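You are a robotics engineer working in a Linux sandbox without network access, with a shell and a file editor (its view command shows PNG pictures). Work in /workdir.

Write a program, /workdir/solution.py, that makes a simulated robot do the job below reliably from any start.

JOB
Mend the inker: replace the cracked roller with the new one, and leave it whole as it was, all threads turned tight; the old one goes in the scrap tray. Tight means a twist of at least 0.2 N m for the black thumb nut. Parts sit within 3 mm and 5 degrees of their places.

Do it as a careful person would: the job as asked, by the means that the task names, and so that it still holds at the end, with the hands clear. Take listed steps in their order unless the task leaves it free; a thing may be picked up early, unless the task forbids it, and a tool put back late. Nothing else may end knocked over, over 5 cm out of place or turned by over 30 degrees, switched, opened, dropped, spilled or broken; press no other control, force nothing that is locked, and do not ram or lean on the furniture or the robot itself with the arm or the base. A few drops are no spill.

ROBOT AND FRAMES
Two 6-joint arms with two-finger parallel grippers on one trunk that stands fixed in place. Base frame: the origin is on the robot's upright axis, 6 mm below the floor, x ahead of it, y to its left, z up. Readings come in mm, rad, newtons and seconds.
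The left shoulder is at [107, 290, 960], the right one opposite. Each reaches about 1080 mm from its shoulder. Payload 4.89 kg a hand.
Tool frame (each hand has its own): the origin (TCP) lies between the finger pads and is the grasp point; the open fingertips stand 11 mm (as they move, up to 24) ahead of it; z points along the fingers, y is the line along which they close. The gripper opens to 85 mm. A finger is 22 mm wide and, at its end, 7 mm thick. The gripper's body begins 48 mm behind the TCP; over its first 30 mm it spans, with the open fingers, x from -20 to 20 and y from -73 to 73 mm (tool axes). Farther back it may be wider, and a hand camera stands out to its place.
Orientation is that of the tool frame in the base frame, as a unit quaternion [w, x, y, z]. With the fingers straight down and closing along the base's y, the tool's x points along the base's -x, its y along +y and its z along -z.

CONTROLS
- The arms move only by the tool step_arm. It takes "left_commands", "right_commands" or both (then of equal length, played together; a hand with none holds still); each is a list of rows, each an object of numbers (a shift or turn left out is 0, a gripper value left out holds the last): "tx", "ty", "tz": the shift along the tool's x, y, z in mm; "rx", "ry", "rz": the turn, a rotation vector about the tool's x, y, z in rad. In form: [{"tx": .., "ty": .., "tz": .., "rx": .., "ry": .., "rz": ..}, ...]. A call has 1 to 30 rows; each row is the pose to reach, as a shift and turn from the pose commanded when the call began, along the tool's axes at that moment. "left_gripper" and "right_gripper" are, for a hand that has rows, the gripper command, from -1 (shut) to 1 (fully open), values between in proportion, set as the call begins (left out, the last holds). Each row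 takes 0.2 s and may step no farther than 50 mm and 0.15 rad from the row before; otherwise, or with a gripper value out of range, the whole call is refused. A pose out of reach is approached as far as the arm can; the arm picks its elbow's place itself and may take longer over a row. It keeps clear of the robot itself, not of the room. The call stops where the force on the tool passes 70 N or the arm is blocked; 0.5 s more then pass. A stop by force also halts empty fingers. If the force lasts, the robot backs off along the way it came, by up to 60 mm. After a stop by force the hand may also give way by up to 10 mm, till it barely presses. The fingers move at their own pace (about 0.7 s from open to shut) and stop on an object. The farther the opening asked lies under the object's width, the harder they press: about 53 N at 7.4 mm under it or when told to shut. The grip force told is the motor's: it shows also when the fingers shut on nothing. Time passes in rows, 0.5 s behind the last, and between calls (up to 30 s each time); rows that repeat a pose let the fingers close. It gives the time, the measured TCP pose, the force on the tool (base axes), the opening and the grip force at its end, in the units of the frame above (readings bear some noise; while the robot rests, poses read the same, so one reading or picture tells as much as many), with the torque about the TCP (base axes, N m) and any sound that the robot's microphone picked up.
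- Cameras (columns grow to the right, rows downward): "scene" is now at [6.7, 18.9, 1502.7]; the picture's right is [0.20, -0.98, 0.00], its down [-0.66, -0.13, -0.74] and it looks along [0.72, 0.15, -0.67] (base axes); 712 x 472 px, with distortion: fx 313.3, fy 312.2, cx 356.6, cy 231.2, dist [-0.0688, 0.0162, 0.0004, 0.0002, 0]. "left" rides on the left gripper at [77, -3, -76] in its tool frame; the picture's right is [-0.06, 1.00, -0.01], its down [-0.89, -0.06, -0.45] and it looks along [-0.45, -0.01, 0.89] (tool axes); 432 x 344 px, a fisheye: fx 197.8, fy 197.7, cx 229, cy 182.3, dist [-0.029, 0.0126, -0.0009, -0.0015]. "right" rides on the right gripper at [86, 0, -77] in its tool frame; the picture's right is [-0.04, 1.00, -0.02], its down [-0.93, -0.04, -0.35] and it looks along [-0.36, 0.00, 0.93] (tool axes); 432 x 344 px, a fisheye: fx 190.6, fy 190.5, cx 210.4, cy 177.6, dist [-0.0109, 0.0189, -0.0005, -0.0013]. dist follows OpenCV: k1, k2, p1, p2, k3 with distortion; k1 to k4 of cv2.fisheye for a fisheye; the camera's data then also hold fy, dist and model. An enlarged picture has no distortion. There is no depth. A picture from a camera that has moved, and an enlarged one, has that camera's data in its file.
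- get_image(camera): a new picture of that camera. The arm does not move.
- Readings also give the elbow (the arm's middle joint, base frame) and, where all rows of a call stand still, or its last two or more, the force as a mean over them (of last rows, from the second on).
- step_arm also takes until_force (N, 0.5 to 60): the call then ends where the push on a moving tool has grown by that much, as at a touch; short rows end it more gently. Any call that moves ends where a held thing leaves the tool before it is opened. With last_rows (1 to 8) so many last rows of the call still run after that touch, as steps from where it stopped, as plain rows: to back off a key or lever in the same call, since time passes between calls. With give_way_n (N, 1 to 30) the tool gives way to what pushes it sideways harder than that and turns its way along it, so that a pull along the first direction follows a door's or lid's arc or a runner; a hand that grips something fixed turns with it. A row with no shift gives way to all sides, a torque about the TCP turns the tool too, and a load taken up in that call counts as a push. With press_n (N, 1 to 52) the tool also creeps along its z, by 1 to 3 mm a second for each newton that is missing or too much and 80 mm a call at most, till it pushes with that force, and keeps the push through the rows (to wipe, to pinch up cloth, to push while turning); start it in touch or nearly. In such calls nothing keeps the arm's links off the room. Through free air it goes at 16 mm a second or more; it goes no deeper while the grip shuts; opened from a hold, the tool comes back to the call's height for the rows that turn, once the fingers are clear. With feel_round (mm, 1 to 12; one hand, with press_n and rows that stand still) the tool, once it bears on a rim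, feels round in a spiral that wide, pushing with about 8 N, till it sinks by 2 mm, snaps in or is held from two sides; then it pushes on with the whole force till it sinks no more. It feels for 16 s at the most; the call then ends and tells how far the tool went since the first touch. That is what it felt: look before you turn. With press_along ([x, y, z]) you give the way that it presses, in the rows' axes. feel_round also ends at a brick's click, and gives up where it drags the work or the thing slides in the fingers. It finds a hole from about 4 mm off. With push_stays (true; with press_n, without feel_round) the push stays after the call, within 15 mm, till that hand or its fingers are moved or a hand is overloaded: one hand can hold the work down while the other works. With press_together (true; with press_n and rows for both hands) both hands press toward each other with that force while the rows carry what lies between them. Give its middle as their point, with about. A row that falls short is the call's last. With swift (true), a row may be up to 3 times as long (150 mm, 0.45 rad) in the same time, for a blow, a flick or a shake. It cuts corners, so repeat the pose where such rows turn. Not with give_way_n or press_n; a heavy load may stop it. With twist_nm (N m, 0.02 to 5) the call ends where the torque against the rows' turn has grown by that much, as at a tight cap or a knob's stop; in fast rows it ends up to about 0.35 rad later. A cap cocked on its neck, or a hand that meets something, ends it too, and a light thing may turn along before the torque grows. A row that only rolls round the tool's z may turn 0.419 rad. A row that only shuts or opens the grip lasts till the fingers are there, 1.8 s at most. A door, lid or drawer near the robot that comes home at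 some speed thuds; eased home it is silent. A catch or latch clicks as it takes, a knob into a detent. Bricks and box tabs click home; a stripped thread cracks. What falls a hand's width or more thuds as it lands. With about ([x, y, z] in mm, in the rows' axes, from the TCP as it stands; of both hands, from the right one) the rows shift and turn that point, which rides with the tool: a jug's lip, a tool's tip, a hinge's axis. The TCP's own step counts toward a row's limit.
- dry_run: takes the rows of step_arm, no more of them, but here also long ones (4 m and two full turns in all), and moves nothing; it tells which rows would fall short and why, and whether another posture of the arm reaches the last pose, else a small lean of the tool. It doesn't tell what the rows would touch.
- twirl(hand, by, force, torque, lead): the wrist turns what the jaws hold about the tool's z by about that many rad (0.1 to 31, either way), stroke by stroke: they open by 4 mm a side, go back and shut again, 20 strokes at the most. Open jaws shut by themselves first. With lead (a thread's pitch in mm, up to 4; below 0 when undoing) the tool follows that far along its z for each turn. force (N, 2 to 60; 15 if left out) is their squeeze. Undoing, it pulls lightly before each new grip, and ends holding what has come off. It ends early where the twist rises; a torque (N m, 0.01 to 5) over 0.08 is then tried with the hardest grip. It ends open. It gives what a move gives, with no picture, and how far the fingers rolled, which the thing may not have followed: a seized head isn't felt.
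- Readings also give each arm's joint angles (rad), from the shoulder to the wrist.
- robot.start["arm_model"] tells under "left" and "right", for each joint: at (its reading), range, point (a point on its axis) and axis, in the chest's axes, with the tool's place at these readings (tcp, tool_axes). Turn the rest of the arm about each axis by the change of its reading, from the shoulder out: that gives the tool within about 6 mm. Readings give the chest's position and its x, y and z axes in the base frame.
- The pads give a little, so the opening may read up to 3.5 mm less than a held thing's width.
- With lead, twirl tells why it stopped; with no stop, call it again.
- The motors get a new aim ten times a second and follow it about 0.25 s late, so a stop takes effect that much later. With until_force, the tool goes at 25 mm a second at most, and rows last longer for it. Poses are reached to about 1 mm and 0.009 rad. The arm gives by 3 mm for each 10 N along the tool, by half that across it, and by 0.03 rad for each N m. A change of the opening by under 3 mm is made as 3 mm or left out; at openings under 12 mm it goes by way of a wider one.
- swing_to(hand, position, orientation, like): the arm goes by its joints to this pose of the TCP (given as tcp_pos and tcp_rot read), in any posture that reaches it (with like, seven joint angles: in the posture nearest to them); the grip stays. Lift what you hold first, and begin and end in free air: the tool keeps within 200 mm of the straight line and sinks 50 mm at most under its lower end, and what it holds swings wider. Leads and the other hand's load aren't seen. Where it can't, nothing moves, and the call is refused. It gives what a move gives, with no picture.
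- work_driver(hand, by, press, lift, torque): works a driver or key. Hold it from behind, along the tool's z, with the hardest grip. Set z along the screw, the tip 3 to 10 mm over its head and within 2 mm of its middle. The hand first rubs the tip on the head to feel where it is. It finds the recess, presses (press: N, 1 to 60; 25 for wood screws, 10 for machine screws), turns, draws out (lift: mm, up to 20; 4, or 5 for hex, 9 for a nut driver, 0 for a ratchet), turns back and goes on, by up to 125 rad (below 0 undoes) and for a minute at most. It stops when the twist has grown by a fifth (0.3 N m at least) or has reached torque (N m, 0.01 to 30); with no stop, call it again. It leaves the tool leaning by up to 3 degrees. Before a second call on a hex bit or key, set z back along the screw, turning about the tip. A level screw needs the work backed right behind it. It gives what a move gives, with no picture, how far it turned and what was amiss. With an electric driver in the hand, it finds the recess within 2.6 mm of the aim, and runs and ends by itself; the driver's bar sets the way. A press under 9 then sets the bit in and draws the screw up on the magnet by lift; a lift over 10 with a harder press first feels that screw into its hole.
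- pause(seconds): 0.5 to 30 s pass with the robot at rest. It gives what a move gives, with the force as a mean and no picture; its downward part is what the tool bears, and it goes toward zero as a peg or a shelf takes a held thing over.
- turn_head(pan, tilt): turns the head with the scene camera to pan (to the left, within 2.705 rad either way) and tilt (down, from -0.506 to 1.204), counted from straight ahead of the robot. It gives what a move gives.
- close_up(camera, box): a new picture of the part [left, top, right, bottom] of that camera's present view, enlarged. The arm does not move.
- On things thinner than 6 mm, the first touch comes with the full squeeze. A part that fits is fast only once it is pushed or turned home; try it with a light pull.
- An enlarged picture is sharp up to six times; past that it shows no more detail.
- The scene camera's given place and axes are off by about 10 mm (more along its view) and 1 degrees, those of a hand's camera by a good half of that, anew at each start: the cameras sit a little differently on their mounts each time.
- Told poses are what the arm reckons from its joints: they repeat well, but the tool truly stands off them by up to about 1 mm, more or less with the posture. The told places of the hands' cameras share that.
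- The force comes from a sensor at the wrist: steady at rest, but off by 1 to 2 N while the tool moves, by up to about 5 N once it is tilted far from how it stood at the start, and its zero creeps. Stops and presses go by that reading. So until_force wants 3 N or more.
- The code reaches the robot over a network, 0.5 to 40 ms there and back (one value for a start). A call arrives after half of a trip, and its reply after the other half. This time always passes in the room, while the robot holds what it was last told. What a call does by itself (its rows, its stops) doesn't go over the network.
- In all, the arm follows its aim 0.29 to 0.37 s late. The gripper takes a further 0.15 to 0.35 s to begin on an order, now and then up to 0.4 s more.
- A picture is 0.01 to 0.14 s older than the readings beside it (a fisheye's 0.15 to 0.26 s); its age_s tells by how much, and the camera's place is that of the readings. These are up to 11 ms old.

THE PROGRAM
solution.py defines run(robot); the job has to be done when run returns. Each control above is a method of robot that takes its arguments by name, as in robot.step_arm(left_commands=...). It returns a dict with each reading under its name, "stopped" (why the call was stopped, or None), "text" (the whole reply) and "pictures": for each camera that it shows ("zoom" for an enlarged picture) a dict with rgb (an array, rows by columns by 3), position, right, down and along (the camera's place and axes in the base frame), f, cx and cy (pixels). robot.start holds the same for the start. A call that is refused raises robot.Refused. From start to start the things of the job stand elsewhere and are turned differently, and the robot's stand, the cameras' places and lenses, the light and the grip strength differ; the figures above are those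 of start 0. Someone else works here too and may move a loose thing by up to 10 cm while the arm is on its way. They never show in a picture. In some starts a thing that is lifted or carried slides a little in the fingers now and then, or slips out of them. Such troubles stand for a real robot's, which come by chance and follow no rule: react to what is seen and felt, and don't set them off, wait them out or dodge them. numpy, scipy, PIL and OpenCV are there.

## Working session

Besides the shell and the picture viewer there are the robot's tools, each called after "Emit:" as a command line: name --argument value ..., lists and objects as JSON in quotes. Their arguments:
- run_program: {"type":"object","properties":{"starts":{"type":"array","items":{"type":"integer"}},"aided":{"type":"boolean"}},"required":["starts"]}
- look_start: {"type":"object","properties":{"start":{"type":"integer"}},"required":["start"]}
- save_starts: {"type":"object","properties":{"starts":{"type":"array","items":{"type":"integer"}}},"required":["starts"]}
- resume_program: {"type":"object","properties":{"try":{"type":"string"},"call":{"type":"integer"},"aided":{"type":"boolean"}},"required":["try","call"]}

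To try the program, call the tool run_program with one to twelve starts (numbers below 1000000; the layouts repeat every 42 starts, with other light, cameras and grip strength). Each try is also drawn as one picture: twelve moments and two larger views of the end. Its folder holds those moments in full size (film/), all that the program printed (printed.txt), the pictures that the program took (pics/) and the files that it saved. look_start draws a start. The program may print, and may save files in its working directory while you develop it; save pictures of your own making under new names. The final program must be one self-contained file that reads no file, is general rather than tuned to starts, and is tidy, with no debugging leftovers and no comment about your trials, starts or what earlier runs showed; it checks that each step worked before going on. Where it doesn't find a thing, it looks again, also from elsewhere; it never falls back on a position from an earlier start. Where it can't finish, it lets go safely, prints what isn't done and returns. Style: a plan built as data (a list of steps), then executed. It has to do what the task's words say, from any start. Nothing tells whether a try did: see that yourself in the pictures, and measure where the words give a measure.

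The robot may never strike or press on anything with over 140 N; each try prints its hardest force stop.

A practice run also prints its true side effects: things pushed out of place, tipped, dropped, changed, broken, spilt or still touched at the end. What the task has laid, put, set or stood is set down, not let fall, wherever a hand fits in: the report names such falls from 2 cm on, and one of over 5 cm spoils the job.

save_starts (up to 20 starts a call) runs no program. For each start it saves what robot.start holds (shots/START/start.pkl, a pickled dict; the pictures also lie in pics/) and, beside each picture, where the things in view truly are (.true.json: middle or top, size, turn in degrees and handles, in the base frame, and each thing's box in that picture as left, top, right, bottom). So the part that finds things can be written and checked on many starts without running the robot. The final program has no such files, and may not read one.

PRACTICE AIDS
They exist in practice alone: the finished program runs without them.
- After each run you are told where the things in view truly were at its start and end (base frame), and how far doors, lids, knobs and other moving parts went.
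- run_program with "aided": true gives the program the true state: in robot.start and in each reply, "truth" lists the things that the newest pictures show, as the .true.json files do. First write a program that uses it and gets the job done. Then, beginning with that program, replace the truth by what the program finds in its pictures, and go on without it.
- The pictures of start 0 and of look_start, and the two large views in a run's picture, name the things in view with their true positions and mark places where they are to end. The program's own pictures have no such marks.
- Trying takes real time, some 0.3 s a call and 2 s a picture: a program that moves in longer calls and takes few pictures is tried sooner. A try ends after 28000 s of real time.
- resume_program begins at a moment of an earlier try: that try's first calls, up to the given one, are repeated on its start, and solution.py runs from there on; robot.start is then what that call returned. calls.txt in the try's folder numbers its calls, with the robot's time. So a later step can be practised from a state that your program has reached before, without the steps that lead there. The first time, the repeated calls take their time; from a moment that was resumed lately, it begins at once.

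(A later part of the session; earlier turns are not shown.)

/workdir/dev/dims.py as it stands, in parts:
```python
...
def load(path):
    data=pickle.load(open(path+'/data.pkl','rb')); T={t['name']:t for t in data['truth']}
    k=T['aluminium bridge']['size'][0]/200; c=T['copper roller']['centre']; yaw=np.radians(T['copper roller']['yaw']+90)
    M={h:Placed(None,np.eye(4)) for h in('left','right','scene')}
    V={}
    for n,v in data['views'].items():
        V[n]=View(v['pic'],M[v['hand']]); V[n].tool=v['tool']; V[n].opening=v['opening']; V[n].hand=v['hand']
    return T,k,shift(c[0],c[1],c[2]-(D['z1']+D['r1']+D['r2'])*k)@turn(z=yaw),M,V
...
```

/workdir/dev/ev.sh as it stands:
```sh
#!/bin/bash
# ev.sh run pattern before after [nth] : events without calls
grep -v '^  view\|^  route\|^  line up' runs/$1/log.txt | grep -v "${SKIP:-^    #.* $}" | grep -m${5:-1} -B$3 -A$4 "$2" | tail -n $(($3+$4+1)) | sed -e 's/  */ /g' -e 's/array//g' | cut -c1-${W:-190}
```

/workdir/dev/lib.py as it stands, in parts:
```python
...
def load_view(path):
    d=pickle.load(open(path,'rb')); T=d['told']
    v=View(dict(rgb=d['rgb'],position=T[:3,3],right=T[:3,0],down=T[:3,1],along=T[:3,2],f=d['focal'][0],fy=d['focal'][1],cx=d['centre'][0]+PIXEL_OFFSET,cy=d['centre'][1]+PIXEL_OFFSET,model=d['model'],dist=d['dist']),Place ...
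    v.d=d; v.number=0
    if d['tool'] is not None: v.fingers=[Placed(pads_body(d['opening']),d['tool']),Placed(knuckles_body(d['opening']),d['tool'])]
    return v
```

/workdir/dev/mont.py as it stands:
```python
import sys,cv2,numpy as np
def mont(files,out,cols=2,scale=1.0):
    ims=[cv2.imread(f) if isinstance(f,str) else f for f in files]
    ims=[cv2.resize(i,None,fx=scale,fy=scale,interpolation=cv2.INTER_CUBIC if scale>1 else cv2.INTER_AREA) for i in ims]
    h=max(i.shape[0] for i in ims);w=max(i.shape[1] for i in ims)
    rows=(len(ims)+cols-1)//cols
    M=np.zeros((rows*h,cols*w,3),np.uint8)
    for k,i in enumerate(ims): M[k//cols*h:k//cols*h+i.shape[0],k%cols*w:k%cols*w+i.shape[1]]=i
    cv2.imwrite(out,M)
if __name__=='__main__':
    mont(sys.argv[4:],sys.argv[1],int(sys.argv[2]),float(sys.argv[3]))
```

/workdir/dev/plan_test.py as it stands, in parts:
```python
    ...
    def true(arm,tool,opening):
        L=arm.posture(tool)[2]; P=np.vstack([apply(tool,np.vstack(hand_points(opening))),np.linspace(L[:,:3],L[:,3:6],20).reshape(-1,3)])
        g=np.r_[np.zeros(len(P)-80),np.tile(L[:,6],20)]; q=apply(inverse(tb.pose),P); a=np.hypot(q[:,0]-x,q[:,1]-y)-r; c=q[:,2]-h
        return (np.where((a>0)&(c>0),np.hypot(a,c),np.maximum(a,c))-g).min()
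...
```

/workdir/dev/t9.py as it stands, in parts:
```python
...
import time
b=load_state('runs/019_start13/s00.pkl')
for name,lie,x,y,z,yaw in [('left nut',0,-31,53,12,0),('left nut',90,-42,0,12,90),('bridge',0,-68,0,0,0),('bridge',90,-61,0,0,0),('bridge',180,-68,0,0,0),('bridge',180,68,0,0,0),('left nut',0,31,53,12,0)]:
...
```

```bash
cd /workdir && SKIP='zzzz' dev/ev.sh 022_start34 'MISHAP.*row 22' 30 16
```

```text
 weigh -1.57 0.33 84 1.8 [603.37 -95.9 740.19] [-1. 0.03 -0.01]
 weigh 3.14 0.51 207 12.0 [611. -96.2 746.51] [ 0. -0. -1.]
 found bridge 0.87 [610.75 -96.17 747.02] [ 0.03 -0.07 -1.77] 0.0 0.0 truth [611.0, -96.0, 741.0] yaw -2.0 tilt 0
 choice 0.59 ('left', ([-0. , 0. , 13.87, -0. , -0. , -1.57]), ([0., 0., 0.]))
 choice 0.59 ('left', ([-0. , 0. , 13.87, -0. , -0. , -1.57]), ([0., 0., 0.]))
 #204 459.8 r 21 {} [ 519.7 -600.1 1230.7] err [-0.3 -0.1 0.7] 0.006 F [ 0.1 1.3 -0.5] M [-0.21 0.02 -0.01] w 84.7 0.1 
 #205 465.9 l 27 {} [607.2 -96.1 809.8] err [-3.51 0.08 -1.89] 0.003 F [0.9 0.1 0.5] M [0. 0.14 0. ] w 26.8 0.2 
 #206 467.0 l 2 {} [610.7 -95.8 812.1] err [-0.01 0.38 0.41] 0.003 F [ 0.4 -0.2 0.7] M [ 0.03 0.05 -0.01] w 26.8 0.0 
 #207 468.3 l 1 {'gripper': -0.02} [610.7 -95.9 812.1] err [-0.01 0.28 0.41] 0.005 F [0.6 0.2 0.7] M [-0.03 0.07 0.01] w 41.6 0.0 
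 confirm bridge 0.95 [ 0.01 -0.08 -0.58 -0.05 0.01 0.03] [610.75 -96.25 746.44] truth [611.0, -96.0, 741.0] yaw -2.0 tilt 0
 #210 472.8 l 10 {'until_force': 6} [610.8 -96.6 760.3] err [ 0.06 -0.16 0.28] 0.006 F [ 0.7 -0.1 0.4] M [0.02 0.07 0.01] w 41.6 0.0 
 #211 474.9 l 1 {'gripper': -1.0} [610.8 -96.5 760.5] err [ 0.06 -0.06 0.48] 0.003 F [0. 0.3 2. ] M [0.36 0.11 0.08] w 25.6 78.9 
 #212 477.2 l 6 {'until_force': 25} [610.4 -96.4 792.2] err [-0.4 0.22 0.05] 0.002 F [ 0.4 0.5 -1.4] M [-0.06 0.04 -0.01] w 25.6 78.9 
 #213 478.5 l 2 {} [610.8 -95.3 779.4] err [0.52 0.21 0.07] 0.005 F [ 1. -0.6 -0.7] M [0.1 0.11 0.01] w 25.6 78.2 
 in hand bridge 0.91 [ 0.38 0.18 -0.16 -0.3 0.07 -0.02] [611.14 -95.13 765.47] truth [611.0, -95.0, 760.0] yaw -2.0 tilt 0
 #216 481.1 l 3 {} [610.4 -95.3 766.9] err [0.53 0.45 0.41] 0.005 F [-0.5 0.1 -0.9] M [-0.01 -0.07 0. ] w 25.6 79.2 
 #217 483.2 l 11 {'until_force': 5} [610.4 -95.7 760.7] err [ 0.53 0.05 -0.01] 0.005 F [0.5 0.3 1.5] M [-0.16 0.1 -0.02] w 25.6 78.7 stopped in row 8 (left hand): TOUCH; the commanded pose n
 lowered True [0.53 0.05 1.21]
 #218 484.5 l 1 {'gripper': -0.02} [610.4 -95.7 760.5] err [ 0.53 0.05 -0.21] 0.007 F [ 0.4 -0.3 0.5] M [0.04 0.05 0. ] w 41.6 0.1 
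 #219 486.4 l 6 {} [610. -95.7 811.4] err [ 0.15 0.05 -0.1 ] 0.007 F [0. 0.5 0.1] M [-0.07 -0.02 -0.02] w 41.6 0.1 
 confirm bridge 0.93 [ 0.24 0.3 0.44 -0.09 0.02 -0.28] [610.52 -95.22 745.9 ] truth [610.0, -95.0, 741.0] yaw -2.0 tilt 0
STEP 3 cream roller aside calls 221 wall 522 cpu 55
 choice 0.27 ('right', ([-0. , -0. , 8.53, 0. , -0. , 1.57]), ([0., 0., 0.]))
 #222 494.1 l 27 {} [ 520.9 599.1 1231.6] err [ 0.9 -0.9 1.6] 0.005 F [0.7 0. 0.6] M [0.02 0.09 0. ] w 41.6 0.1 
 #223 499.3 r 22 {'gripper': 0.09} [ 804.5 -102. 947.4] err [-0.7 -1.14 -1.57] 0.008 F [0.2 0.6 0.5] M [-0.09 0.02 -0.01] w 46.7 0.0 
 confirm cream roller 0.79 [-0.31 -0.91 1. 0.17 0. -0.02] [ 804.87 -101.75 888.29] truth [805.0, -101.0, 888.0] yaw -2.0 tilt 0
 #226 503.7 r 10 {'until_force': 6} [ 804.7 -102.4 896.4] err [ 0.04 -1.56 -1.51] 0.01 F [0.3 0.8 0.8] M [-0.12 0.02 -0.02] w 46.7 0.0 
 #227 505.4 r 1 {'gripper': -1.0} [ 804.7 -102.3 896.1] err [ 0.04 -1.46 -1.81] 0.006 F [ 0.7 0.5 -0.1] M [-0.1 0.05 -0.01] w 29.6 78.6 
 #228 508.1 r 7 {'until_force': 25} [ 804.5 -102.6 942.8] err [-0.04 -1.4 -1.75] 0.005 F [ 0.2 0.7 -2.2] M [-0.11 0.01 -0.01] w 29.6 78.2 
 #229 513.4 r 22 {} [ 633.5 -399.7 861. ] err [ 9.38 -3.1 53.89] 0.079 F [-1.1 0.4 4.9] M [-0.07 -0.16 -0.04] w 29.6 78.4 stopped in row 22 (right hand): the force on the tool passed its lim
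MISHAP 229 the right arm stopped in row 22 (right hand): the force on the tool passed its limit at 82 N (the readings are from after the stop); the commanded pose is now the measured one
 #231 515.6 r 3 {} [ 636. -399.7 860.3] err [11.88 -3.1 53.19] 0.105 F [-1.4 1. 5.5] M [-0.06 -0.19 -0.03] w 29.6 78.6 stopped in row 3 (right hand): the force on the tool passed its limit a
MISHAP 231 the right arm stopped in row 3 (right hand): the force on the tool passed its limit at 89 N (the readings are from after the stop); the commanded pose is now the measured one
 #233 517.9 r 3 {} [ 637.4 -400.3 859.9] err [13.28 -3.7 52.79] 0.119 F [-1. 0.7 5.2] M [-0.09 -0.14 -0.02] w 29.6 78.6 stopped in row 3 (right hand): the force on the tool passed its limit 
MISHAP 233 the right arm stopped in row 3 (right hand): the force on the tool passed its limit at 86 N (the readings are from after the stop); the commanded pose is now the measured one
 #235 520.2 r 3 {} [ 638.1 -400.3 859.8] err [13.98 -3.7 52.69] 0.127 F [-0.6 -0.1 5.3] M [-0.01 -0.1 -0.02] w 29.6 78.4 stopped in row 3 (right hand): the force on the tool passed its limit
MISHAP 235 the right arm stopped in row 3 (right hand): the force on the tool passed its limit at 86 N (the readings are from after the stop); the commanded pose is now the measured one
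 #237 522.5 r 3 {} [ 640.1 -400.6 859.7] err [15.98 -4. 52.59] 0.132 F [-1.1 0.8 4.5] M [-0.16 -0.17 -0.06] w 29.6 78.1 stopped in row 3 (right hand): the force on the tool passed its limit 
MISHAP 237 the right arm stopped in row 3 (right hand): the force on the tool passed its limit at 85 N (the readings are from after the stop); the commanded pose is now the measured one
 #239 524.9 r 3 {} [ 642.3 -401. 859.3] err [18.18 -4.4 52.19] 0.133 F [-0.8 0.7 5.9] M [-0.15 -0.14 -0.06] w 29.6 78.7 stopped in row 3 (right hand): the force on the tool passed its limit 
MISHAP 239 the right arm stopped in row 3 (right hand): the force on the tool passed its limit at 103 N (the readings are from after the stop); the commanded pose is now the measured one
 #241 527.2 r 3 {} [ 643.3 -400.9 859.5] err [19.18 -4.3 52.39] 0.14 F [-0.4 -0.1 4.5] M [ 0. -0.08 -0.04] w 29.6 78.6 stopped in row 3 (right hand): the force on the tool passed its limit a
MISHAP 241 the right arm stopped in row 3 (right hand): the force on the tool passed its limit at 83 N (the readings are from after the stop); the commanded pose is now the measured one
 #243 529.5 r 3 {} [ 643.8 -400.5 859.4] err [19.68 -3.9 52.29] 0.142 F [-1.2 0.1 5.1] M [-0.06 -0.17 -0.03] w 29.6 78.7 stopped in row 3 (right hand): the force on the tool passed its limit
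MISHAP 243 the right arm stopped in row 3 (right hand): the force on the tool passed its limit at 86 N (the readings are from after the stop); the commanded pose is now the measured one
 #244 530.7 r 3 {} [ 643.5 -400.7 859.4] err [19.38 -4.1 52.29] 0.142 F [-1.1 -0.3 7.8] M [-0.03 -0.26 -0.08] w 29.6 78.6 stopped in row 3 (right hand): the force on the tool passed its limi
 #245 532.0 r 3 {} [ 644.1 -400.7 859.3] err [19.98 -4.1 52.19] 0.146 F [-0.2 0. 5.3] M [-0.06 -0.06 -0.04] w 29.6 79.0 stopped in row 3 (right hand): the force on the tool passed its limit 
```

View /workdir/runs/022_start34/film.png

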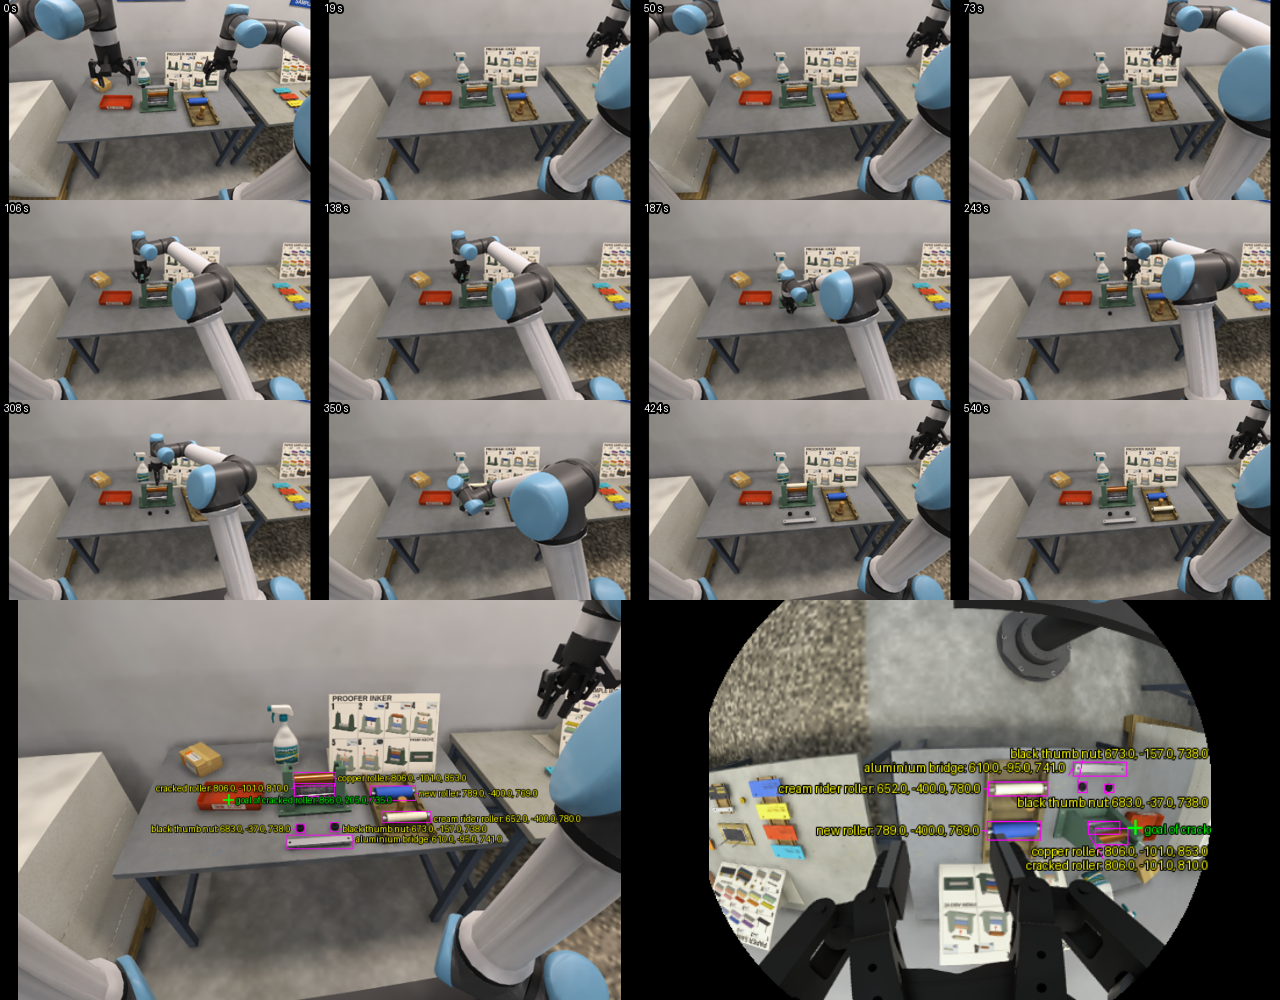

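```bash
cd /workdir && sed -n '/^class Table/,$p' src/40_vision.py; ls runs/022_start34 | head -80 | tr '\n' ' '; ls runs/022_start34/pics | head -40 | tr '\n' ' '
```

```text
class Table:
    """A map of the table round the inker: where it is bare, and how high other things stand."""

    CELL = 5.0

    def __init__(self, pose):
        self.pose = pose
        xs, ys = np.arange(-420, 421, self.CELL), np.arange(-700, 701, self.CELL)
        self.cells = apply(pose, block(xs, ys, (0,))).reshape(len(xs), len(ys), 3)
        self.corner = np.array([xs[0], ys[0]])

    def seen_as(self, view, mask, height=0.0):
        """A picture's mask, laid on the map at this height."""
        return sample(mask.astype(np.float32), view.project(self.cells + height * UP), cv2.BORDER_CONSTANT) > 0.5

    def bare_pixels(self, view, known):
        """The pixels that show bare table: large, smooth regions in the table's colour."""
        tone = cv2.GaussianBlur(view.tone, (0, 0), 0.8)
        slope = np.sqrt(sum(cv2.Sobel(tone, -1, *order, scale=1 / 8) ** 2 for order in ((1, 0), (0, 1))).sum(axis=2))
        labels, _ = ndimage.label(ndimage.binary_opening((slope < 0.028) & ~covered(view, known), iterations=1))
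        probes = view.project(apply(self.pose, grid((170, 420, 0), 20) - [50, 0, 0]))
        column, row = probes[view.inside(probes)].astype(int).T
        lit = view.rgb[row, column].max(axis=1) > 45
        votes = np.bincount(labels[row, column][lit], minlength=2)
        votes[0] = 0
        if votes.max() < 30:
            return np.zeros(labels.shape, bool)
        main = labels[row, column] == votes.argmax()
        off = tone - np.median(tone[row[main], column[main]], axis=0)
        level = off.mean(axis=2)
        alike = (np.abs(level) < 0.4) & (np.linalg.norm(off - level[..., None], axis=2) < 0.07)
        bare = np.isin(labels, np.flatnonzero(votes > 0.3 * votes.max())) & alike
        return ndimage.binary_dilation(bare, iterations=2, mask=alike)

    def carve(self, views, known, rack, tray):
        """What lies between a camera and bare table is free air, if the first view or two others say so."""
        masks = [self.bare_pixels(view, known) for view in views]

        def votes(height, masks=masks):
            free = [self.seen_as(view, mask, height) for view, mask in zip(views, masks)]
            return np.sum([free[0], *free], axis=0)

        rows = self.seen_as(views[0], masks[0])[:len(self.cells) // 2, 70:-70].mean(axis=1)
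        front = self.corner[0] + self.CELL * max(np.flatnonzero(rows[:-25] < 0.25), default=0)
        depth = apply(inverse(self.pose), self.cells)[..., 0]
        self.top = (depth > front) & (self.seen_as(views[0], masks[0]).mean(axis=0) > 0.02)
        self.bare = ~ndimage.binary_opening(votes(0.0) < 2, np.ones((6, 6))) & self.top
        blocked = votes(6.0, [mask | own_pixels(view, rack) for view, mask in zip(views, masks)]) < 2
        solid = [*known, Placed(Body(tray.body.corners), tray.pose)]
        apart = np.min([thing.distance(self.cells.reshape(-1, 3) + 30 * UP) for thing in solid], axis=0).reshape(depth.shape)
        labels, count = ndimage.label(ndimage.binary_opening(blocked & (depth > front + 5) & (apart > 20), np.ones((6, 6))))
        self.heights, self.air = [], []
        for needed in (1, 2):
            standing, tops = labels > 0, np.r_[0.0, np.full(count, 105.0)]
            for height in np.arange(15.0, 286.0, 15.0):
                tops[labels[standing]] = max(height, 105.0)
                standing = ndimage.binary_opening(standing & (votes(height) < needed), np.ones((2, 2)))
            heights = ndimage.grey_dilation(tops[labels], size=(3, 3))
            # Right behind the job's things no camera sees the table.
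            self.heights.append(np.where(depth > 0, np.minimum(heights, 3 * (apart - 30)), heights))
            self.air.append(self.distance_map(self.heights[-1]))

    @staticmethod
    def distance_map(heights):
        solid = heights[::2, ::2, None] > np.arange(0.0, 460.0, 10.0)
        if not solid.any():
            return np.full(solid.shape, 300.0)
        return 10.0 * np.where(solid, 0.5 - ndimage.distance_transform_edt(solid), ndimage.distance_transform_edt(~solid) - 0.5)

    def changes(self, before, view, excused):
        """Middles and areas of the patches that differ between two pictures taken from one place."""
        pixels = [v.project(self.cells + 12 * UP) for v in (before, view)]
        old, new = sample(before.tone, pixels[0]), sample(view.tone, pixels[1])
        shown = self.top & before.inside(pixels[0]) & view.inside(pixels[1]) & ~self.seen_as(view, covered(view, excused, 4), 12)
        new -= np.median((new - old)[shown], axis=0)
        change = np.maximum(new - cv2.dilate(old, None), cv2.erode(old, None) - new).max(axis=2)
        changed = ndimage.binary_opening(shown & (change > 0.12), np.ones((2, 2)))
        labels, count = ndimage.label(ndimage.binary_dilation(changed, iterations=2))
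        patches = [self.cells[changed & (labels == label + 1)] for label in range(count)]
        debug_mask(view, change * shown, changed)  #DBG
        return [((patch.min(axis=0) + patch.max(axis=0)) / 2, len(patch) * self.CELL ** 2) for patch in patches]

    def room(self, points):
        """How far the bare table reaches round each point."""
        return self.CELL * ndimage.map_coordinates(ndimage.distance_transform_edt(self.bare), self.index(points), order=1)

    def index(self, points):
        return ((apply(inverse(self.pose), points)[:, :2] - self.corner) / self.CELL).T

    def distance(self, points):
        """How far these points are from the other things on the table: at their likely and at their utmost height."""
        index = [*self.index(points) / 2, (points[:, 2] - self.pose[2, 3]).clip(0) / 10]
        return np.array([ndimage.map_coordinates(air, index, order=1, cval=300.0) for air in self.air])


def own_pixels(view, thing):
    """The pixels in which a thing shows its own main colour."""
    mask = covered(view, [thing], 1)
    if not mask.any():
        return mask
    off = view.tone - np.median(view.tone[mask], axis=0)
    level = off.mean(axis=2)
    return mask & (np.abs(level) < 0.42) & (np.linalg.norm(off - level[..., None], axis=2) < 0.15)


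def red_pixels(view, least):
    red, green, blue = np.moveaxis(view.tone, 2, 0)
    return (red - green > least) & (red - blue > least - 0.2)


def red_rectangle(table, views, known):
    """Pose, width and length of the largest red thing on the table."""
    seen = np.zeros(table.cells.shape[:2], bool)
    for view in views:
        mask = red_pixels(view, 0.5) & ~covered(view, known, 2)
        on_rim = table.seen_as(view, mask, TRAY_RIM / 2)
        regions, count = ndimage.label(ndimage.binary_dilation(ndimage.binary_opening(on_rim), iterations=3))
        if not count:
            continue
        sizes = np.bincount(regions[on_rim], minlength=count + 1)[1:]
        middles = np.array(ndimage.center_of_mass(on_rim, regions, range(1, count + 1))) * table.CELL
        pieces = 1 + np.flatnonzero((sizes > 0.12 * sizes.max()) & (np.linalg.norm(middles - middles[sizes.argmax()], axis=1) < 210))
        near = np.zeros(mask.shape, np.uint8)
        spots = view.project(table.cells[np.isin(regions, pieces)] + TRAY_RIM / 2 * UP)
        cv2.fillConvexPoly(near, cv2.convexHull(spots.round().astype(np.int32)), 1)
        layers = []
        for height in (TRAY_RIM, TRAY_FLOOR):
            cells = cv2.findNonZero(table.seen_as(view, mask & (near > 0), height).astype(np.uint8))
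            layers.append(np.zeros(seen.shape, np.uint8))
            if cells is not None:
                cv2.fillConvexPoly(layers[-1], cv2.convexHull(cells), 1)
        seen |= np.all(layers, axis=0)
    if seen.sum() < 100:
        return None, 0.0, 0.0
    corners = cv2.boxPoints(cv2.minAreaRect(table.cells[seen][:, :2].astype(np.float32)))
    short, long = sorted((corners[1] - corners[0], corners[2] - corners[1]), key=np.linalg.norm)
    yaw = np.arctan(-long[0] / (long[1] or 1e-9))
    return shift(*corners.mean(axis=0), table.pose[2, 3]) @ turn(z=yaw), np.linalg.norm(short), np.linalg.norm(long)
c026.png c033.png calls.txt film film.png log.txt m157.pkl m229.pkl m231.pkl m233.pkl m235.pkl m237.pkl m239.pkl m241.pkl m243.pkl map.png o019.jpg o020.jpg o021.jpg o022.jpg o023.jpg o024.jpg o025.jpg o027.jpg o028.jpg o029.jpg o030.jpg o031.jpg o032.jpg o034.jpg o035.jpg o036.jpg o037.jpg o038.jpg o039.jpg pics printed.txt s00.pkl s01.pkl s02.pkl s03.pkl solution.py v001.pkl v002.pkl v003.pkl v004.pkl v005.pkl v006.pkl v007.pkl v008.pkl v009.pkl v010.pkl v011.pkl v012.pkl v013.pkl v014.pkl v015.pkl v016.pkl v017.pkl v018.pkl v019.pkl v020.pkl v021.pkl v022.pkl v023.pkl v024.pkl v025.pkl v026.pkl v027.pkl v028.pkl v029.pkl v030.pkl v031.pkl v032.pkl v033.pkl v034.pkl v035.pkl v036.pkl v037.pkl v038.pkl 000_left.json 000_left.png 000_right.json 000_right.png 000_scene.json 000_scene.png 006_scene.json 006_scene.png 009_scene.json 009_scene.png 010_zoom.json 010_zoom.png 012_left.json 012_left.png 016_zoom.json 016_zoom.png 019_zoom.json 019_zoom.png 023_zoom.json 023_zoom.png 026_zoom.json 026_zoom.png 030_left.json 030_left.png 034_left.json 034_left.png 039_right.json 039_right.png 043_zoom.json 043_zoom.png 046_zoom.json 046_zoom.png 050_zoom.json 050_zoom.png 053_zoom.json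 053_zoom.png 057_right.json 057_right.png 061_right.json 061_right.png 
```

```bash
cd /workdir && cat src/20_shapes.py; cat dev/lib.py; cat dev/dbg.py
```

```text
# ---------------------------------------------------------------- shapes

class Body:
    """A rigid thing made of convex solids, each given by its corners."""

    def __init__(self, *solids):
        self.solids, self.corners = solids, np.vstack(solids)
        self.planes, ends, normals, first = [], [], [], 0
        for corners in solids:
            hull = ConvexHull(corners)
            self.planes.append(np.unique(hull.equations.round(6), axis=0))
            for face, neighbours in enumerate(hull.neighbors):
                for i, other in enumerate(neighbours):
                    pair = hull.equations[[face, other], :3]
                    if other > face and pair[0] @ pair[1] < 0.99999:
                        ends.append(first + np.delete(hull.simplices[face], i))
                        normals.append(pair)
            first += len(corners)
        self.ends, self.normals = np.array(ends), np.array(normals)
        self.faces, self.starts = np.vstack(self.planes), np.cumsum([0] + [len(planes) for planes in self.planes[:-1]])
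        self.sharp = np.sum(self.normals[:, 0] * self.normals[:, 1], axis=1) < 0.9

    def edges_from(self, eye):
        """Corner pairs of the creases and silhouettes that face the eye."""
        facing = np.einsum("efi,ei->ef", self.normals, eye - self.corners[self.ends[:, 0]]) > 0
        return self.ends[np.where(self.sharp, facing.any(axis=1), facing[:, 0] != facing[:, 1])]

    def hides(self, points, eye):
        hidden = np.zeros(len(points), bool)
        for planes in self.planes:
            start = points @ planes[:, :3].T + planes[:, 3] + 0.05
            rise = planes[:, :3] @ eye + planes[:, 3] + 0.05 - start
            cut = -start / np.where(np.abs(rise) < 1e-9, 1e-9, rise)
            hidden |= np.where(rise < 0, cut, 0).max(axis=1).clip(0) < np.where(rise >= 0, cut, 1).min(axis=1)
        return hidden

    def distance(self, points):
        """A lower bound of each point's distance; below zero inside."""
        return np.maximum.reduceat(points @ self.faces[:, :3].T + self.faces[:, 3], self.starts, axis=1).min(axis=1)


def block(xs, ys, zs):
    return np.array([(x, y, z) for x in xs for y in ys for z in zs], float)


def prism(profile, ys):
    """An (x, z) profile drawn out along y."""
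    return np.array([(x, y, z) for x, z in profile for y in ys], float)


def circle(radius, sides=40):
    angles = (np.arange(sides) + 0.5) * 2 * np.pi / sides
    return radius * np.c_[np.cos(angles), np.sin(angles)]


def post(radius, zs, sides=40):
    return prism(circle(radius, sides), zs)[:, [0, 2, 1]]


def both(value):
    return -value, value


# The inker's parts at their nominal size; one scale for all of them is measured at each start.
# Their x points away from the robot, their y along the rollers and their z up.
FRAME_TOP, BRIDGE_TOP, STUD_TOP, STUD_Y = 166.2, 176.2, 187.8, 90.2
STACK_FOOT, BEARING = 53.3, 8.0
BRIDGE_WIDTH, BRIDGE_HALF, BRIDGE_FOOT, NUT_HALF = 23.8, 5.0, 15.2, 7.9
RACK_SEATS, RACK_SEAT_Z, RACK_TOP = (-114.2, -38.1, 38.1, 114.2), 35.7, 38.0
TRAY_RIM, TRAY_FLOOR = 41.0, 4.0
PITCH = 1.0


def frame_body():
    solids = [block(both(55), both(125.2), (0, 12)), prism(circle(18), both(63.5)) + [0, 0, 35]]
    for end in (1, -1):
        solids.append(prism([(-44.7, 12), (44.7, 12), (-22.1, FRAME_TOP), (22.1, FRAME_TOP)], (end * 79.9, end * 100)))
        cheek = np.array([(44.7, 12), (8.55, 12), (8.55, FRAME_TOP - 5), (11.6, FRAME_TOP), (22.1, FRAME_TOP)])
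        solids += [prism(cheek * [face, 1], (end * 68.2, end * 79.9)) for face in (1, -1)]
        stud = np.vstack([post(3, (FRAME_TOP, STUD_TOP - 3), 20), post(2, (STUD_TOP,), 20)])
        solids.append(stud + [0, end * STUD_Y, 0])
    return Body(*solids)


def roller_body(radius):
    bearing = np.vstack([prism(circle(BEARING, 24), (68.5, 76)), prism(circle(BEARING - 2, 24), (77.8,))])
    return Body(prism(circle(radius), both(63.5)), prism(circle(4, 16), both(69)), bearing, bearing * [1, -1, 1])


def bridge_body():
    solids = [block(both(BRIDGE_WIDTH / 2), both(100), both(BRIDGE_HALF))]
    for end in (1, -1):
        solids.append(block(both(7), (end * 70, end * 78), (-BRIDGE_FOOT, -BRIDGE_HALF)))
        solids.append(post(4, (BRIDGE_HALF - 1, BRIDGE_HALF + 0.01), 20) + [0, end * STUD_Y, 0])
    return Body(*solids)


def nut_body():
    return Body(post(13.3, (-3.1, NUT_HALF)), post(7.6, (-NUT_HALF, -3.1), 24), post(3.3, both(NUT_HALF + 0.01), 20))


def rack_body():
    solids = [block(both(155), both(81), (0, 8))]
    stops = [-152] + [seat + side for seat in RACK_SEATS for side in both(13)] + [152]
    for end in (1, -1):
        rail, ledge = (end * 68.2, end * 81), RACK_SEAT_Z - BEARING
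        solids += [block(both(155), (end * 81, end * 85), (0, RACK_TOP)), block(both(152), rail, (8, ledge))]
        solids += [block(stops[i:i + 2], rail, (ledge, RACK_TOP)) for i in range(0, 10, 2)]
    return Body(*solids)


def tray_body(width, length):
    x, y = width / 2, length / 2
    walls = [block((s * x, s * (x - 3)), both(y), (0, TRAY_RIM)) for s in (1, -1)]
    walls += [block(both(x), (s * y, s * (y - 3)), (0, TRAY_RIM)) for s in (1, -1)]
    return Body(block(both(x), both(y), (0, TRAY_FLOOR)), *walls)


def fingertip(opening):
    """How far the fingertips stand ahead of the TCP."""
    return np.sqrt(57.15 ** 2 - (opening / 2 - 5.8) ** 2) - 32.85


def pads_body(opening):
    """The finger pads as the hand's camera sees them."""
    half, tip = opening / 2, fingertip(opening) - 3.2
    return Body(*[block(both(10.9), (s * (half + a), s * (half + b)), (tip - 34.1, tip))
                  for s in (1, -1) for a, b in ((0, 1.53), (1.53, 6.6))])


def knuckles_body(opening):
    """The rest of the gripper, as far as it can hide things from the hand's camera."""
    half, tip = opening / 2, fingertip(opening)
    solids = [block(both(20), both(40), (-72, -48))]
    for s in (1, -1):
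        solids.append(block(both(8), (s * (half + 6.6), s * (half + 15)), (tip - 45, tip - 10)))
        solids.append(np.vstack([block(both(16), (s * (half + 4), s * (half + 34)), (tip - 39,)),
                                 block(both(20), (s * 5, s * 68), (-70,))]))
    return Body(*solids)


@lru_cache
def hand_points(opening):
    """Points on the fingertips, and points on the rest of the hand with its camera."""
    half, tip = opening / 2, fingertip(opening)
    tips = block((-11, 0, 11), (*both(half), *both(half + 7)), (tip, tip - 8, tip - 16))
    rest = [block(both(8), both(half + 14), (tip - 15, tip - 28)), block(both(18), both(half + 30), (tip - 42,)),
            block(both(20), (0, *both(35), *both(62 + half / 4)), (-48, -70)), post(38, (-90, -115), 12),
            block((-56,), (-18, 0, 18), (-78, -98, -118)), block((63, 84, 101), (-18, 0, 18), (-80, -104)),
            block((75, 90), (-18, 0, 18), (-69,)), block((48,), both(8), (-98,))]
    return tips, np.vstack(rest)
import glob,os,sys,pickle
for _f in sorted(glob.glob('/workdir/src/*.py')): exec(compile(open(_f).read(),_f,'exec'))
sys.path.insert(0,'/workdir/dev')
from mont import mont
np.set_printoptions(precision=2, suppress=True, linewidth=200)
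def debug(*a): print(*a)
def debug_save(*a): pass
def debug_view(*a,**k): pass
def draw(view,things,others=(),z=2,gain=1.0):
    im=cv2.resize(np.ascontiguousarray(view.rgb[...,::-1]),None,fx=z,fy=z,interpolation=cv2.INTER_CUBIC)
    if gain!=1: im=(255*(im/255.)**(1/gain)).astype(np.uint8)
    for t,col in zip(things,[(0,255,255),(255,0,255),(0,255,0),(255,255,0)]*3):
        l,n=outline(view,t,[*things,*others],spacing=4)
        for p in view.project(apply(t.matrix,l)): cv2.circle(im,tuple(np.round(((p+.5)*z-.5)*16).astype(int)),12,col,-1,cv2.LINE_AA,4)
    return im
def vec(p): return np.r_[p[:3,3],np.degrees(rotvec(p))]
def load_state(path):
    s=open('/workdir/dev/dbg.py').read(); exec(s[s.index('def debug_restore'):s.index('_STEP = ')],globals())
    return debug_restore(None,pickle.load(open(path,'rb')))
def load_view(path):
    d=pickle.load(open(path,'rb')); T=d['told']
    v=View(dict(rgb=d['rgb'],position=T[:3,3],right=T[:3,0],down=T[:3,1],along=T[:3,2],f=d['focal'][0],fy=d['focal'][1],cx=d['centre'][0]+PIXEL_OFFSET,cy=d['centre'][1]+PIXEL_OFFSET,model=d['model'],dist=d['dist']),Placed(None,d['mount']))
    v.d=d; v.number=0
    if d['tool'] is not None: v.fingers=[Placed(pads_body(d['opening']),d['tool']),Placed(knuckles_body(d['opening']),d['tool'])]
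    return v


import pickle as _pickle, time as _time
_T0 = _time.time()
_LOG = open('log.txt', 'w')
np.set_printoptions(precision=2, suppress=True, linewidth=200)
def debug(*a):
    print(*a, file=_LOG, flush=True)
def debug_call(arm, rows, options):
    r = arm.reply
    extra = [l for l in r['text'].split('\n') if not l.startswith(('left', 'right', 'chest', 'head', 'time', 'stopped'))]
    debug('   ', '#%d' % _CALLS[0], r['time'], arm.name[0], len(rows), {k.replace(arm.name + '_', ''): (round(v, 2) if isinstance(v, float) else v) for k, v in options.items()}, arm.pose[:3, 3], 'err', arm.pose[:3, 3] - arm.aim[:3, 3], round(gap(arm.pose, arm.aim)[1], 3), 'F', arm.force, 'M', arm.moment, 'w', arm.opening, arm.squeeze, (arm.stopped or '').replace('the force on the tool changed by as much as was asked', 'TOUCH')[:200], extra or '')
def debug_save(name, obj):
    _pickle.dump(obj, open(name + '.pkl', 'wb'))
_N = [0]
_TRUTH = {}
def debug_look(b, camera, view):
    _N[0] += 1
    view.number = _N[0]
    arm = b.arms.get(camera)
    state = lambda t: (t.pose, t.scale)
    debug_save('v%03d' % _N[0], dict(camera=camera, rgb=view.rgb, told=view.told, focal=view.focal, centre=view.centre, model=view.model, dist=view.dist, mount=view.mount.pose,
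        tool=arm and arm.pose, opening=arm and arm.opening, parts={n: state(p) for n, p in b.parts.items()}, frame=b.frame and state(b.frame), rack=b.rack and state(b.rack), tray=b.tray and (b.tray.pose, b.tray_size)))
    debug('  view', _N[0], camera)
def debug_truth(name, point=None):
    key = {'cream roller': 'cream rider roller', 'bridge': 'aluminium bridge', 'left nut': 'black thumb nut', 'right nut': 'black thumb nut', 'tray': 'scrap tray inside'}.get(name, name)
    c = [t for t in _TRUTH.get('now', []) if t['name'] == key]
    if not c: return ''
    t = min(c, key=lambda t: 0 if point is None else np.linalg.norm(np.array(t.get('centre', t.get('top'))) - point))
    return f"truth {t.get('centre', t.get('top'))} yaw {t['yaw'] + 90} tilt {t.get('tilt')}"
_CALLS = [0]
class Spy:
    def __init__(s, robot): s._r = robot
    def __getattr__(s, n):
        a = getattr(s._r, n)
        if n in ('start', 'Refused'): return a
        def f(**k):
            _CALLS[0] += 1
            r = a(**k)
            if n in ('get_image', 'close_up'): _TRUTH['now'] = r.get('truth', [])
            return r
        return f
def debug_survey(b, overview):
    tb = b.table
    im = sample(overview.rgb, overview.project(tb.cells))[..., ::-1]
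    out = [im]
    for h in tb.heights:
        hm = cv2.applyColorMap((h.clip(0) * 0.8).astype(np.uint8), cv2.COLORMAP_JET); hm[h <= 0] = 0; hm[tb.bare & (h <= 0)] = 128; out.append(hm)
    out = np.hstack([o[::-1, ::-1] for o in out]); cv2.imwrite('map.png', out)
    debug('tray', b.tray.pose[:3, 3], np.degrees(heading(b.tray.pose)), b.tray_size)
    return out
def debug_view(view, things, others=(), tag=''):
    z = 2 if view.rgb.shape[1] < 500 else 1.5
    im = cv2.resize(np.ascontiguousarray(view.rgb[..., ::-1]), None, fx=z, fy=z, interpolation=cv2.INTER_CUBIC)
    for t, col in zip(things, [(0, 255, 255), (255, 0, 255), (0, 255, 0), (255, 255, 0)] * 3):
        l, n = outline(view, t, [*things, *others], spacing=5)
        for p in view.project(apply(t.matrix, l)): cv2.circle(im, tuple(np.round(((p + .5) * z - .5) * 16).astype(int).tolist()), 14, col, -1, cv2.LINE_AA, 4)
    cv2.putText(im, f'{view.number} {tag}', (4, 26), 0, 0.9, (0, 0, 255), 2)
    cv2.imwrite('o%03d.jpg' % view.number, im)
def debug_mask(view, change, changed):
    cv2.imwrite('c%03d.png' % view.number, np.hstack([(change * 600).clip(0, 255), changed * 255]).astype(np.uint8)[::-1, ::-1])
def debug_state(b):
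    hn = lambda h: None if h is None else 'frame' if h is b.frame else 'rack' if h is b.rack else 'tray'
    return dict(mounts={n: m.pose for n, m in b.mounts.items()}, frame=(b.frame.pose, b.frame.scale), rack=b.rack.pose, tray=(b.tray.pose, b.tray_size), table=dict(b.table.__dict__),
        parts={n: (p.pose, p.spot.pose, hn(p.spot.holder), p.spot.depth, {k: v for k, v in p.__dict__.items() if k not in ('body', 'pose', 'spot', 'half', 'foot', 'gape', 'depths')}) for n, p in b.parts.items()}, start=getattr(b, '_start', None) or {k: v for k, v in b.robot.start.items()},
        scene=b.wide['scene'].told)
def debug_restore(robot, st):
    class R: start = st['start']
    b = Bench(R); b.robot = robot; b._start = st['start']
    for a in b.arms.values():
        a.robot = robot
        if robot: a.note({**robot.start, 'stopped': None}); a.aim = a.pose
    for n, m in b.mounts.items(): m.pose = st['mounts'][n]
    b.wide['scene'].told = st['scene']
    b.furnish(Placed(None, *st['frame'])); k = b.frame.scale
    b.rack = Placed(rack_body(), st['rack'], k); b.tray = Placed(tray_body(*st['tray'][1]), st['tray'][0]); b.tray_size = st['tray'][1]
    b.table = Table(b.frame.pose); b.table.__dict__.update(st['table'])
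    b.parts['new roller'] = Roller('new roller', 22.0, np.eye(4), k)
    for n, (pose, sp, h, d, rest) in st['parts'].items():
        b.parts[n].__dict__.update(rest); b.parts[n].pose = pose; b.parts[n].spot = Spot(sp, h and getattr(b, h), d)
    return b
_STEP = [0]
def debug_step(b, *what):
    debug('STEP', _STEP[0], *what, 'calls', _CALLS[0], 'wall', round(_time.time() - _T0), 'cpu', round(_time.process_time()))
    debug_save('s%02d' % _STEP[0], debug_state(b)); _STEP[0] += 1
```

```bash
cd /workdir && grep '^  view' runs/022_start34/log.txt | head -20 | tr '\n' ' '; ls runs/022_start34/pics | sed -n 40,50p; cat > dev/t10.py <<'E'
exec(open('/workdir/dev/lib.py').read())
r='runs/022_start34/'
ims=[]
for n in (16,17,18):
    v=load_view(r+'v%03d.pkl'%n); print(n,v.d['camera'],v.rgb.shape)
    ims.append(cv2.resize(v.rgb[...,::-1],(int(v.rgb.shape[1]*500/v.rgb.shape[0]),500),interpolation=cv2.INTER_CUBIC))
m=cv2.imread(r+'map.png'); w=sum(i.shape[1] for i in ims)
m=cv2.resize(m,(w,int(m.shape[0]*w/m.shape[1])))
cv2.imwrite('/tmp/a.png',np.vstack([np.hstack(ims),m]))
E
python3 dev/t10.py; ls shots | wc -l; python3 - <<'E'
import json,glob,numpy as np,os
for s in sorted(os.listdir('/workdir/shots'),key=int):
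    T={}
    for f in glob.glob(f'/workdir/shots/{s}/pics/*.true.json'):
        d=json.load(open(f)); d=d if isinstance(d,list) else d.get('things',d)
        for t in d: T[t['name']]=t
    if s=='34': print(T.keys())
    if 'new roller' not in T: print(s,'no roller'); continue
E
```

```text
  view 1 scene   view 2 scene   view 3 scene   view 4 left   view 5 left   view 6 left   view 7 left   view 8 left   view 9 left   view 10 left   view 11 right   view 12 right   view 13 right   view 14 right   view 15 right   view 16 right   view 17 right   view 18 scene   view 19 right   view 20 right 061_right.png
065_zoom.json
065_zoom.png
069_zoom.json
069_zoom.png
116_zoom.json
116_zoom.png
122_zoom.json
122_zoom.png
126_zoom.json
126_zoom.png
16 right (344, 432, 3)
17 right (344, 432, 3)
18 scene (475, 712, 3)
60
dict_keys(['cream rider roller', 'copper roller', 'new roller', 'aluminium bridge', 'black thumb nut', 'cracked roller', 'scrap tray inside', 'leather ink dabber'])
```

View /tmp/a.png

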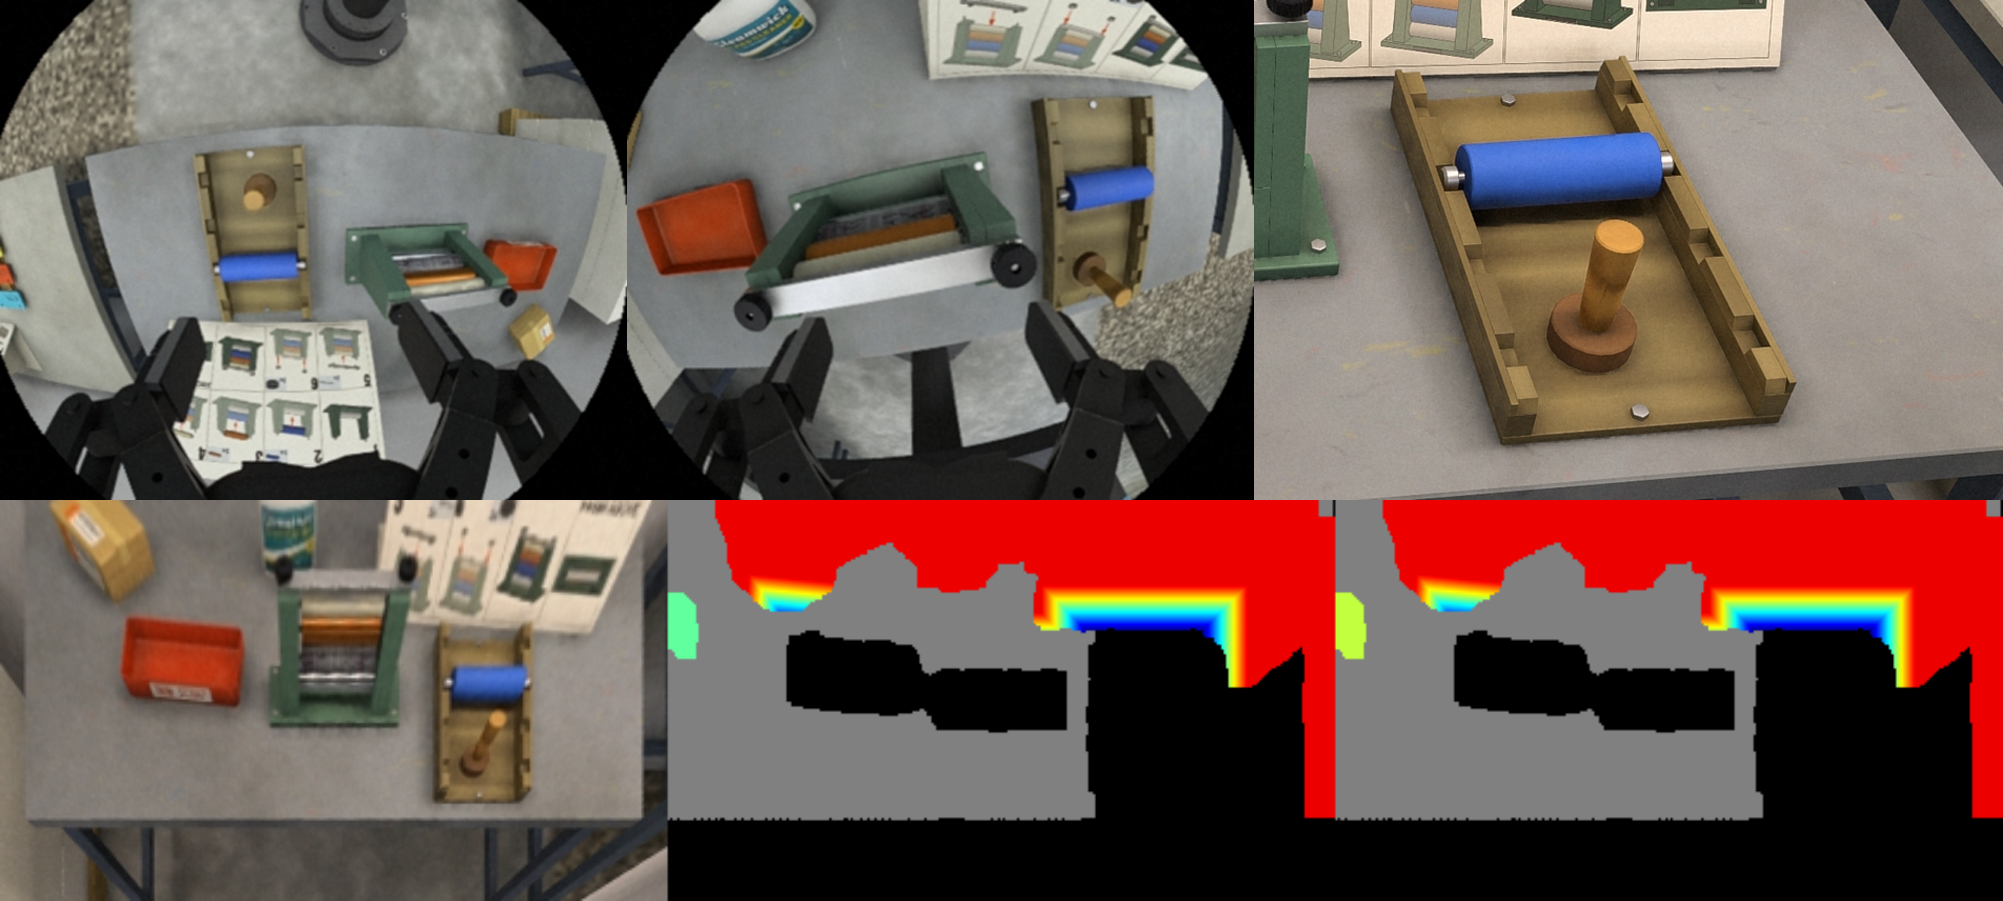

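```bash
cd /workdir && cat > dev/t10.py <<'E'
exec(open('/workdir/dev/lib.py').read())
import re
best={}
for r in sorted(glob.glob('runs/0[12]*_start*')):
    s=int(r.split('start')[1])
    if not os.path.exists(r+'/log.txt') or not os.path.exists(r+'/s00.pkl'): continue
    L=open(r+'/log.txt').read().split('STEP 0')[0]
    sc=re.findall(r'view (\d+) scene',L)
    if sc and os.path.exists(r+'/v%03d.pkl'%int(sc[-1])): best[s%42]=(r,int(sc[-1]))
print(sorted(set(range(42))-set(best)))
pickle.dump(best,open('/tmp/rackviews.pkl','wb'))
ims=[]
for s in sorted(best):
    r,n=best[s]; d=pickle.load(open(r+'/v%03d.pkl'%n,'rb'))
    im=cv2.resize(np.ascontiguousarray(d['rgb'][...,::-1]),(285,190),interpolation=cv2.INTER_AREA); cv2.putText(im,r[5:],(3,16),0,0.5,(0,0,255),2); ims.append(im)
while len(ims)%7: ims.append(ims[0]*0)
cv2.imwrite('/tmp/a.png',np.vstack([np.hstack(ims[i:i+7]) for i in range(0,len(ims),7)]))
E
python3 dev/t10.py
```

```text
[0, 12, 31, 32, 33, 37, 39, 40, 41]
```

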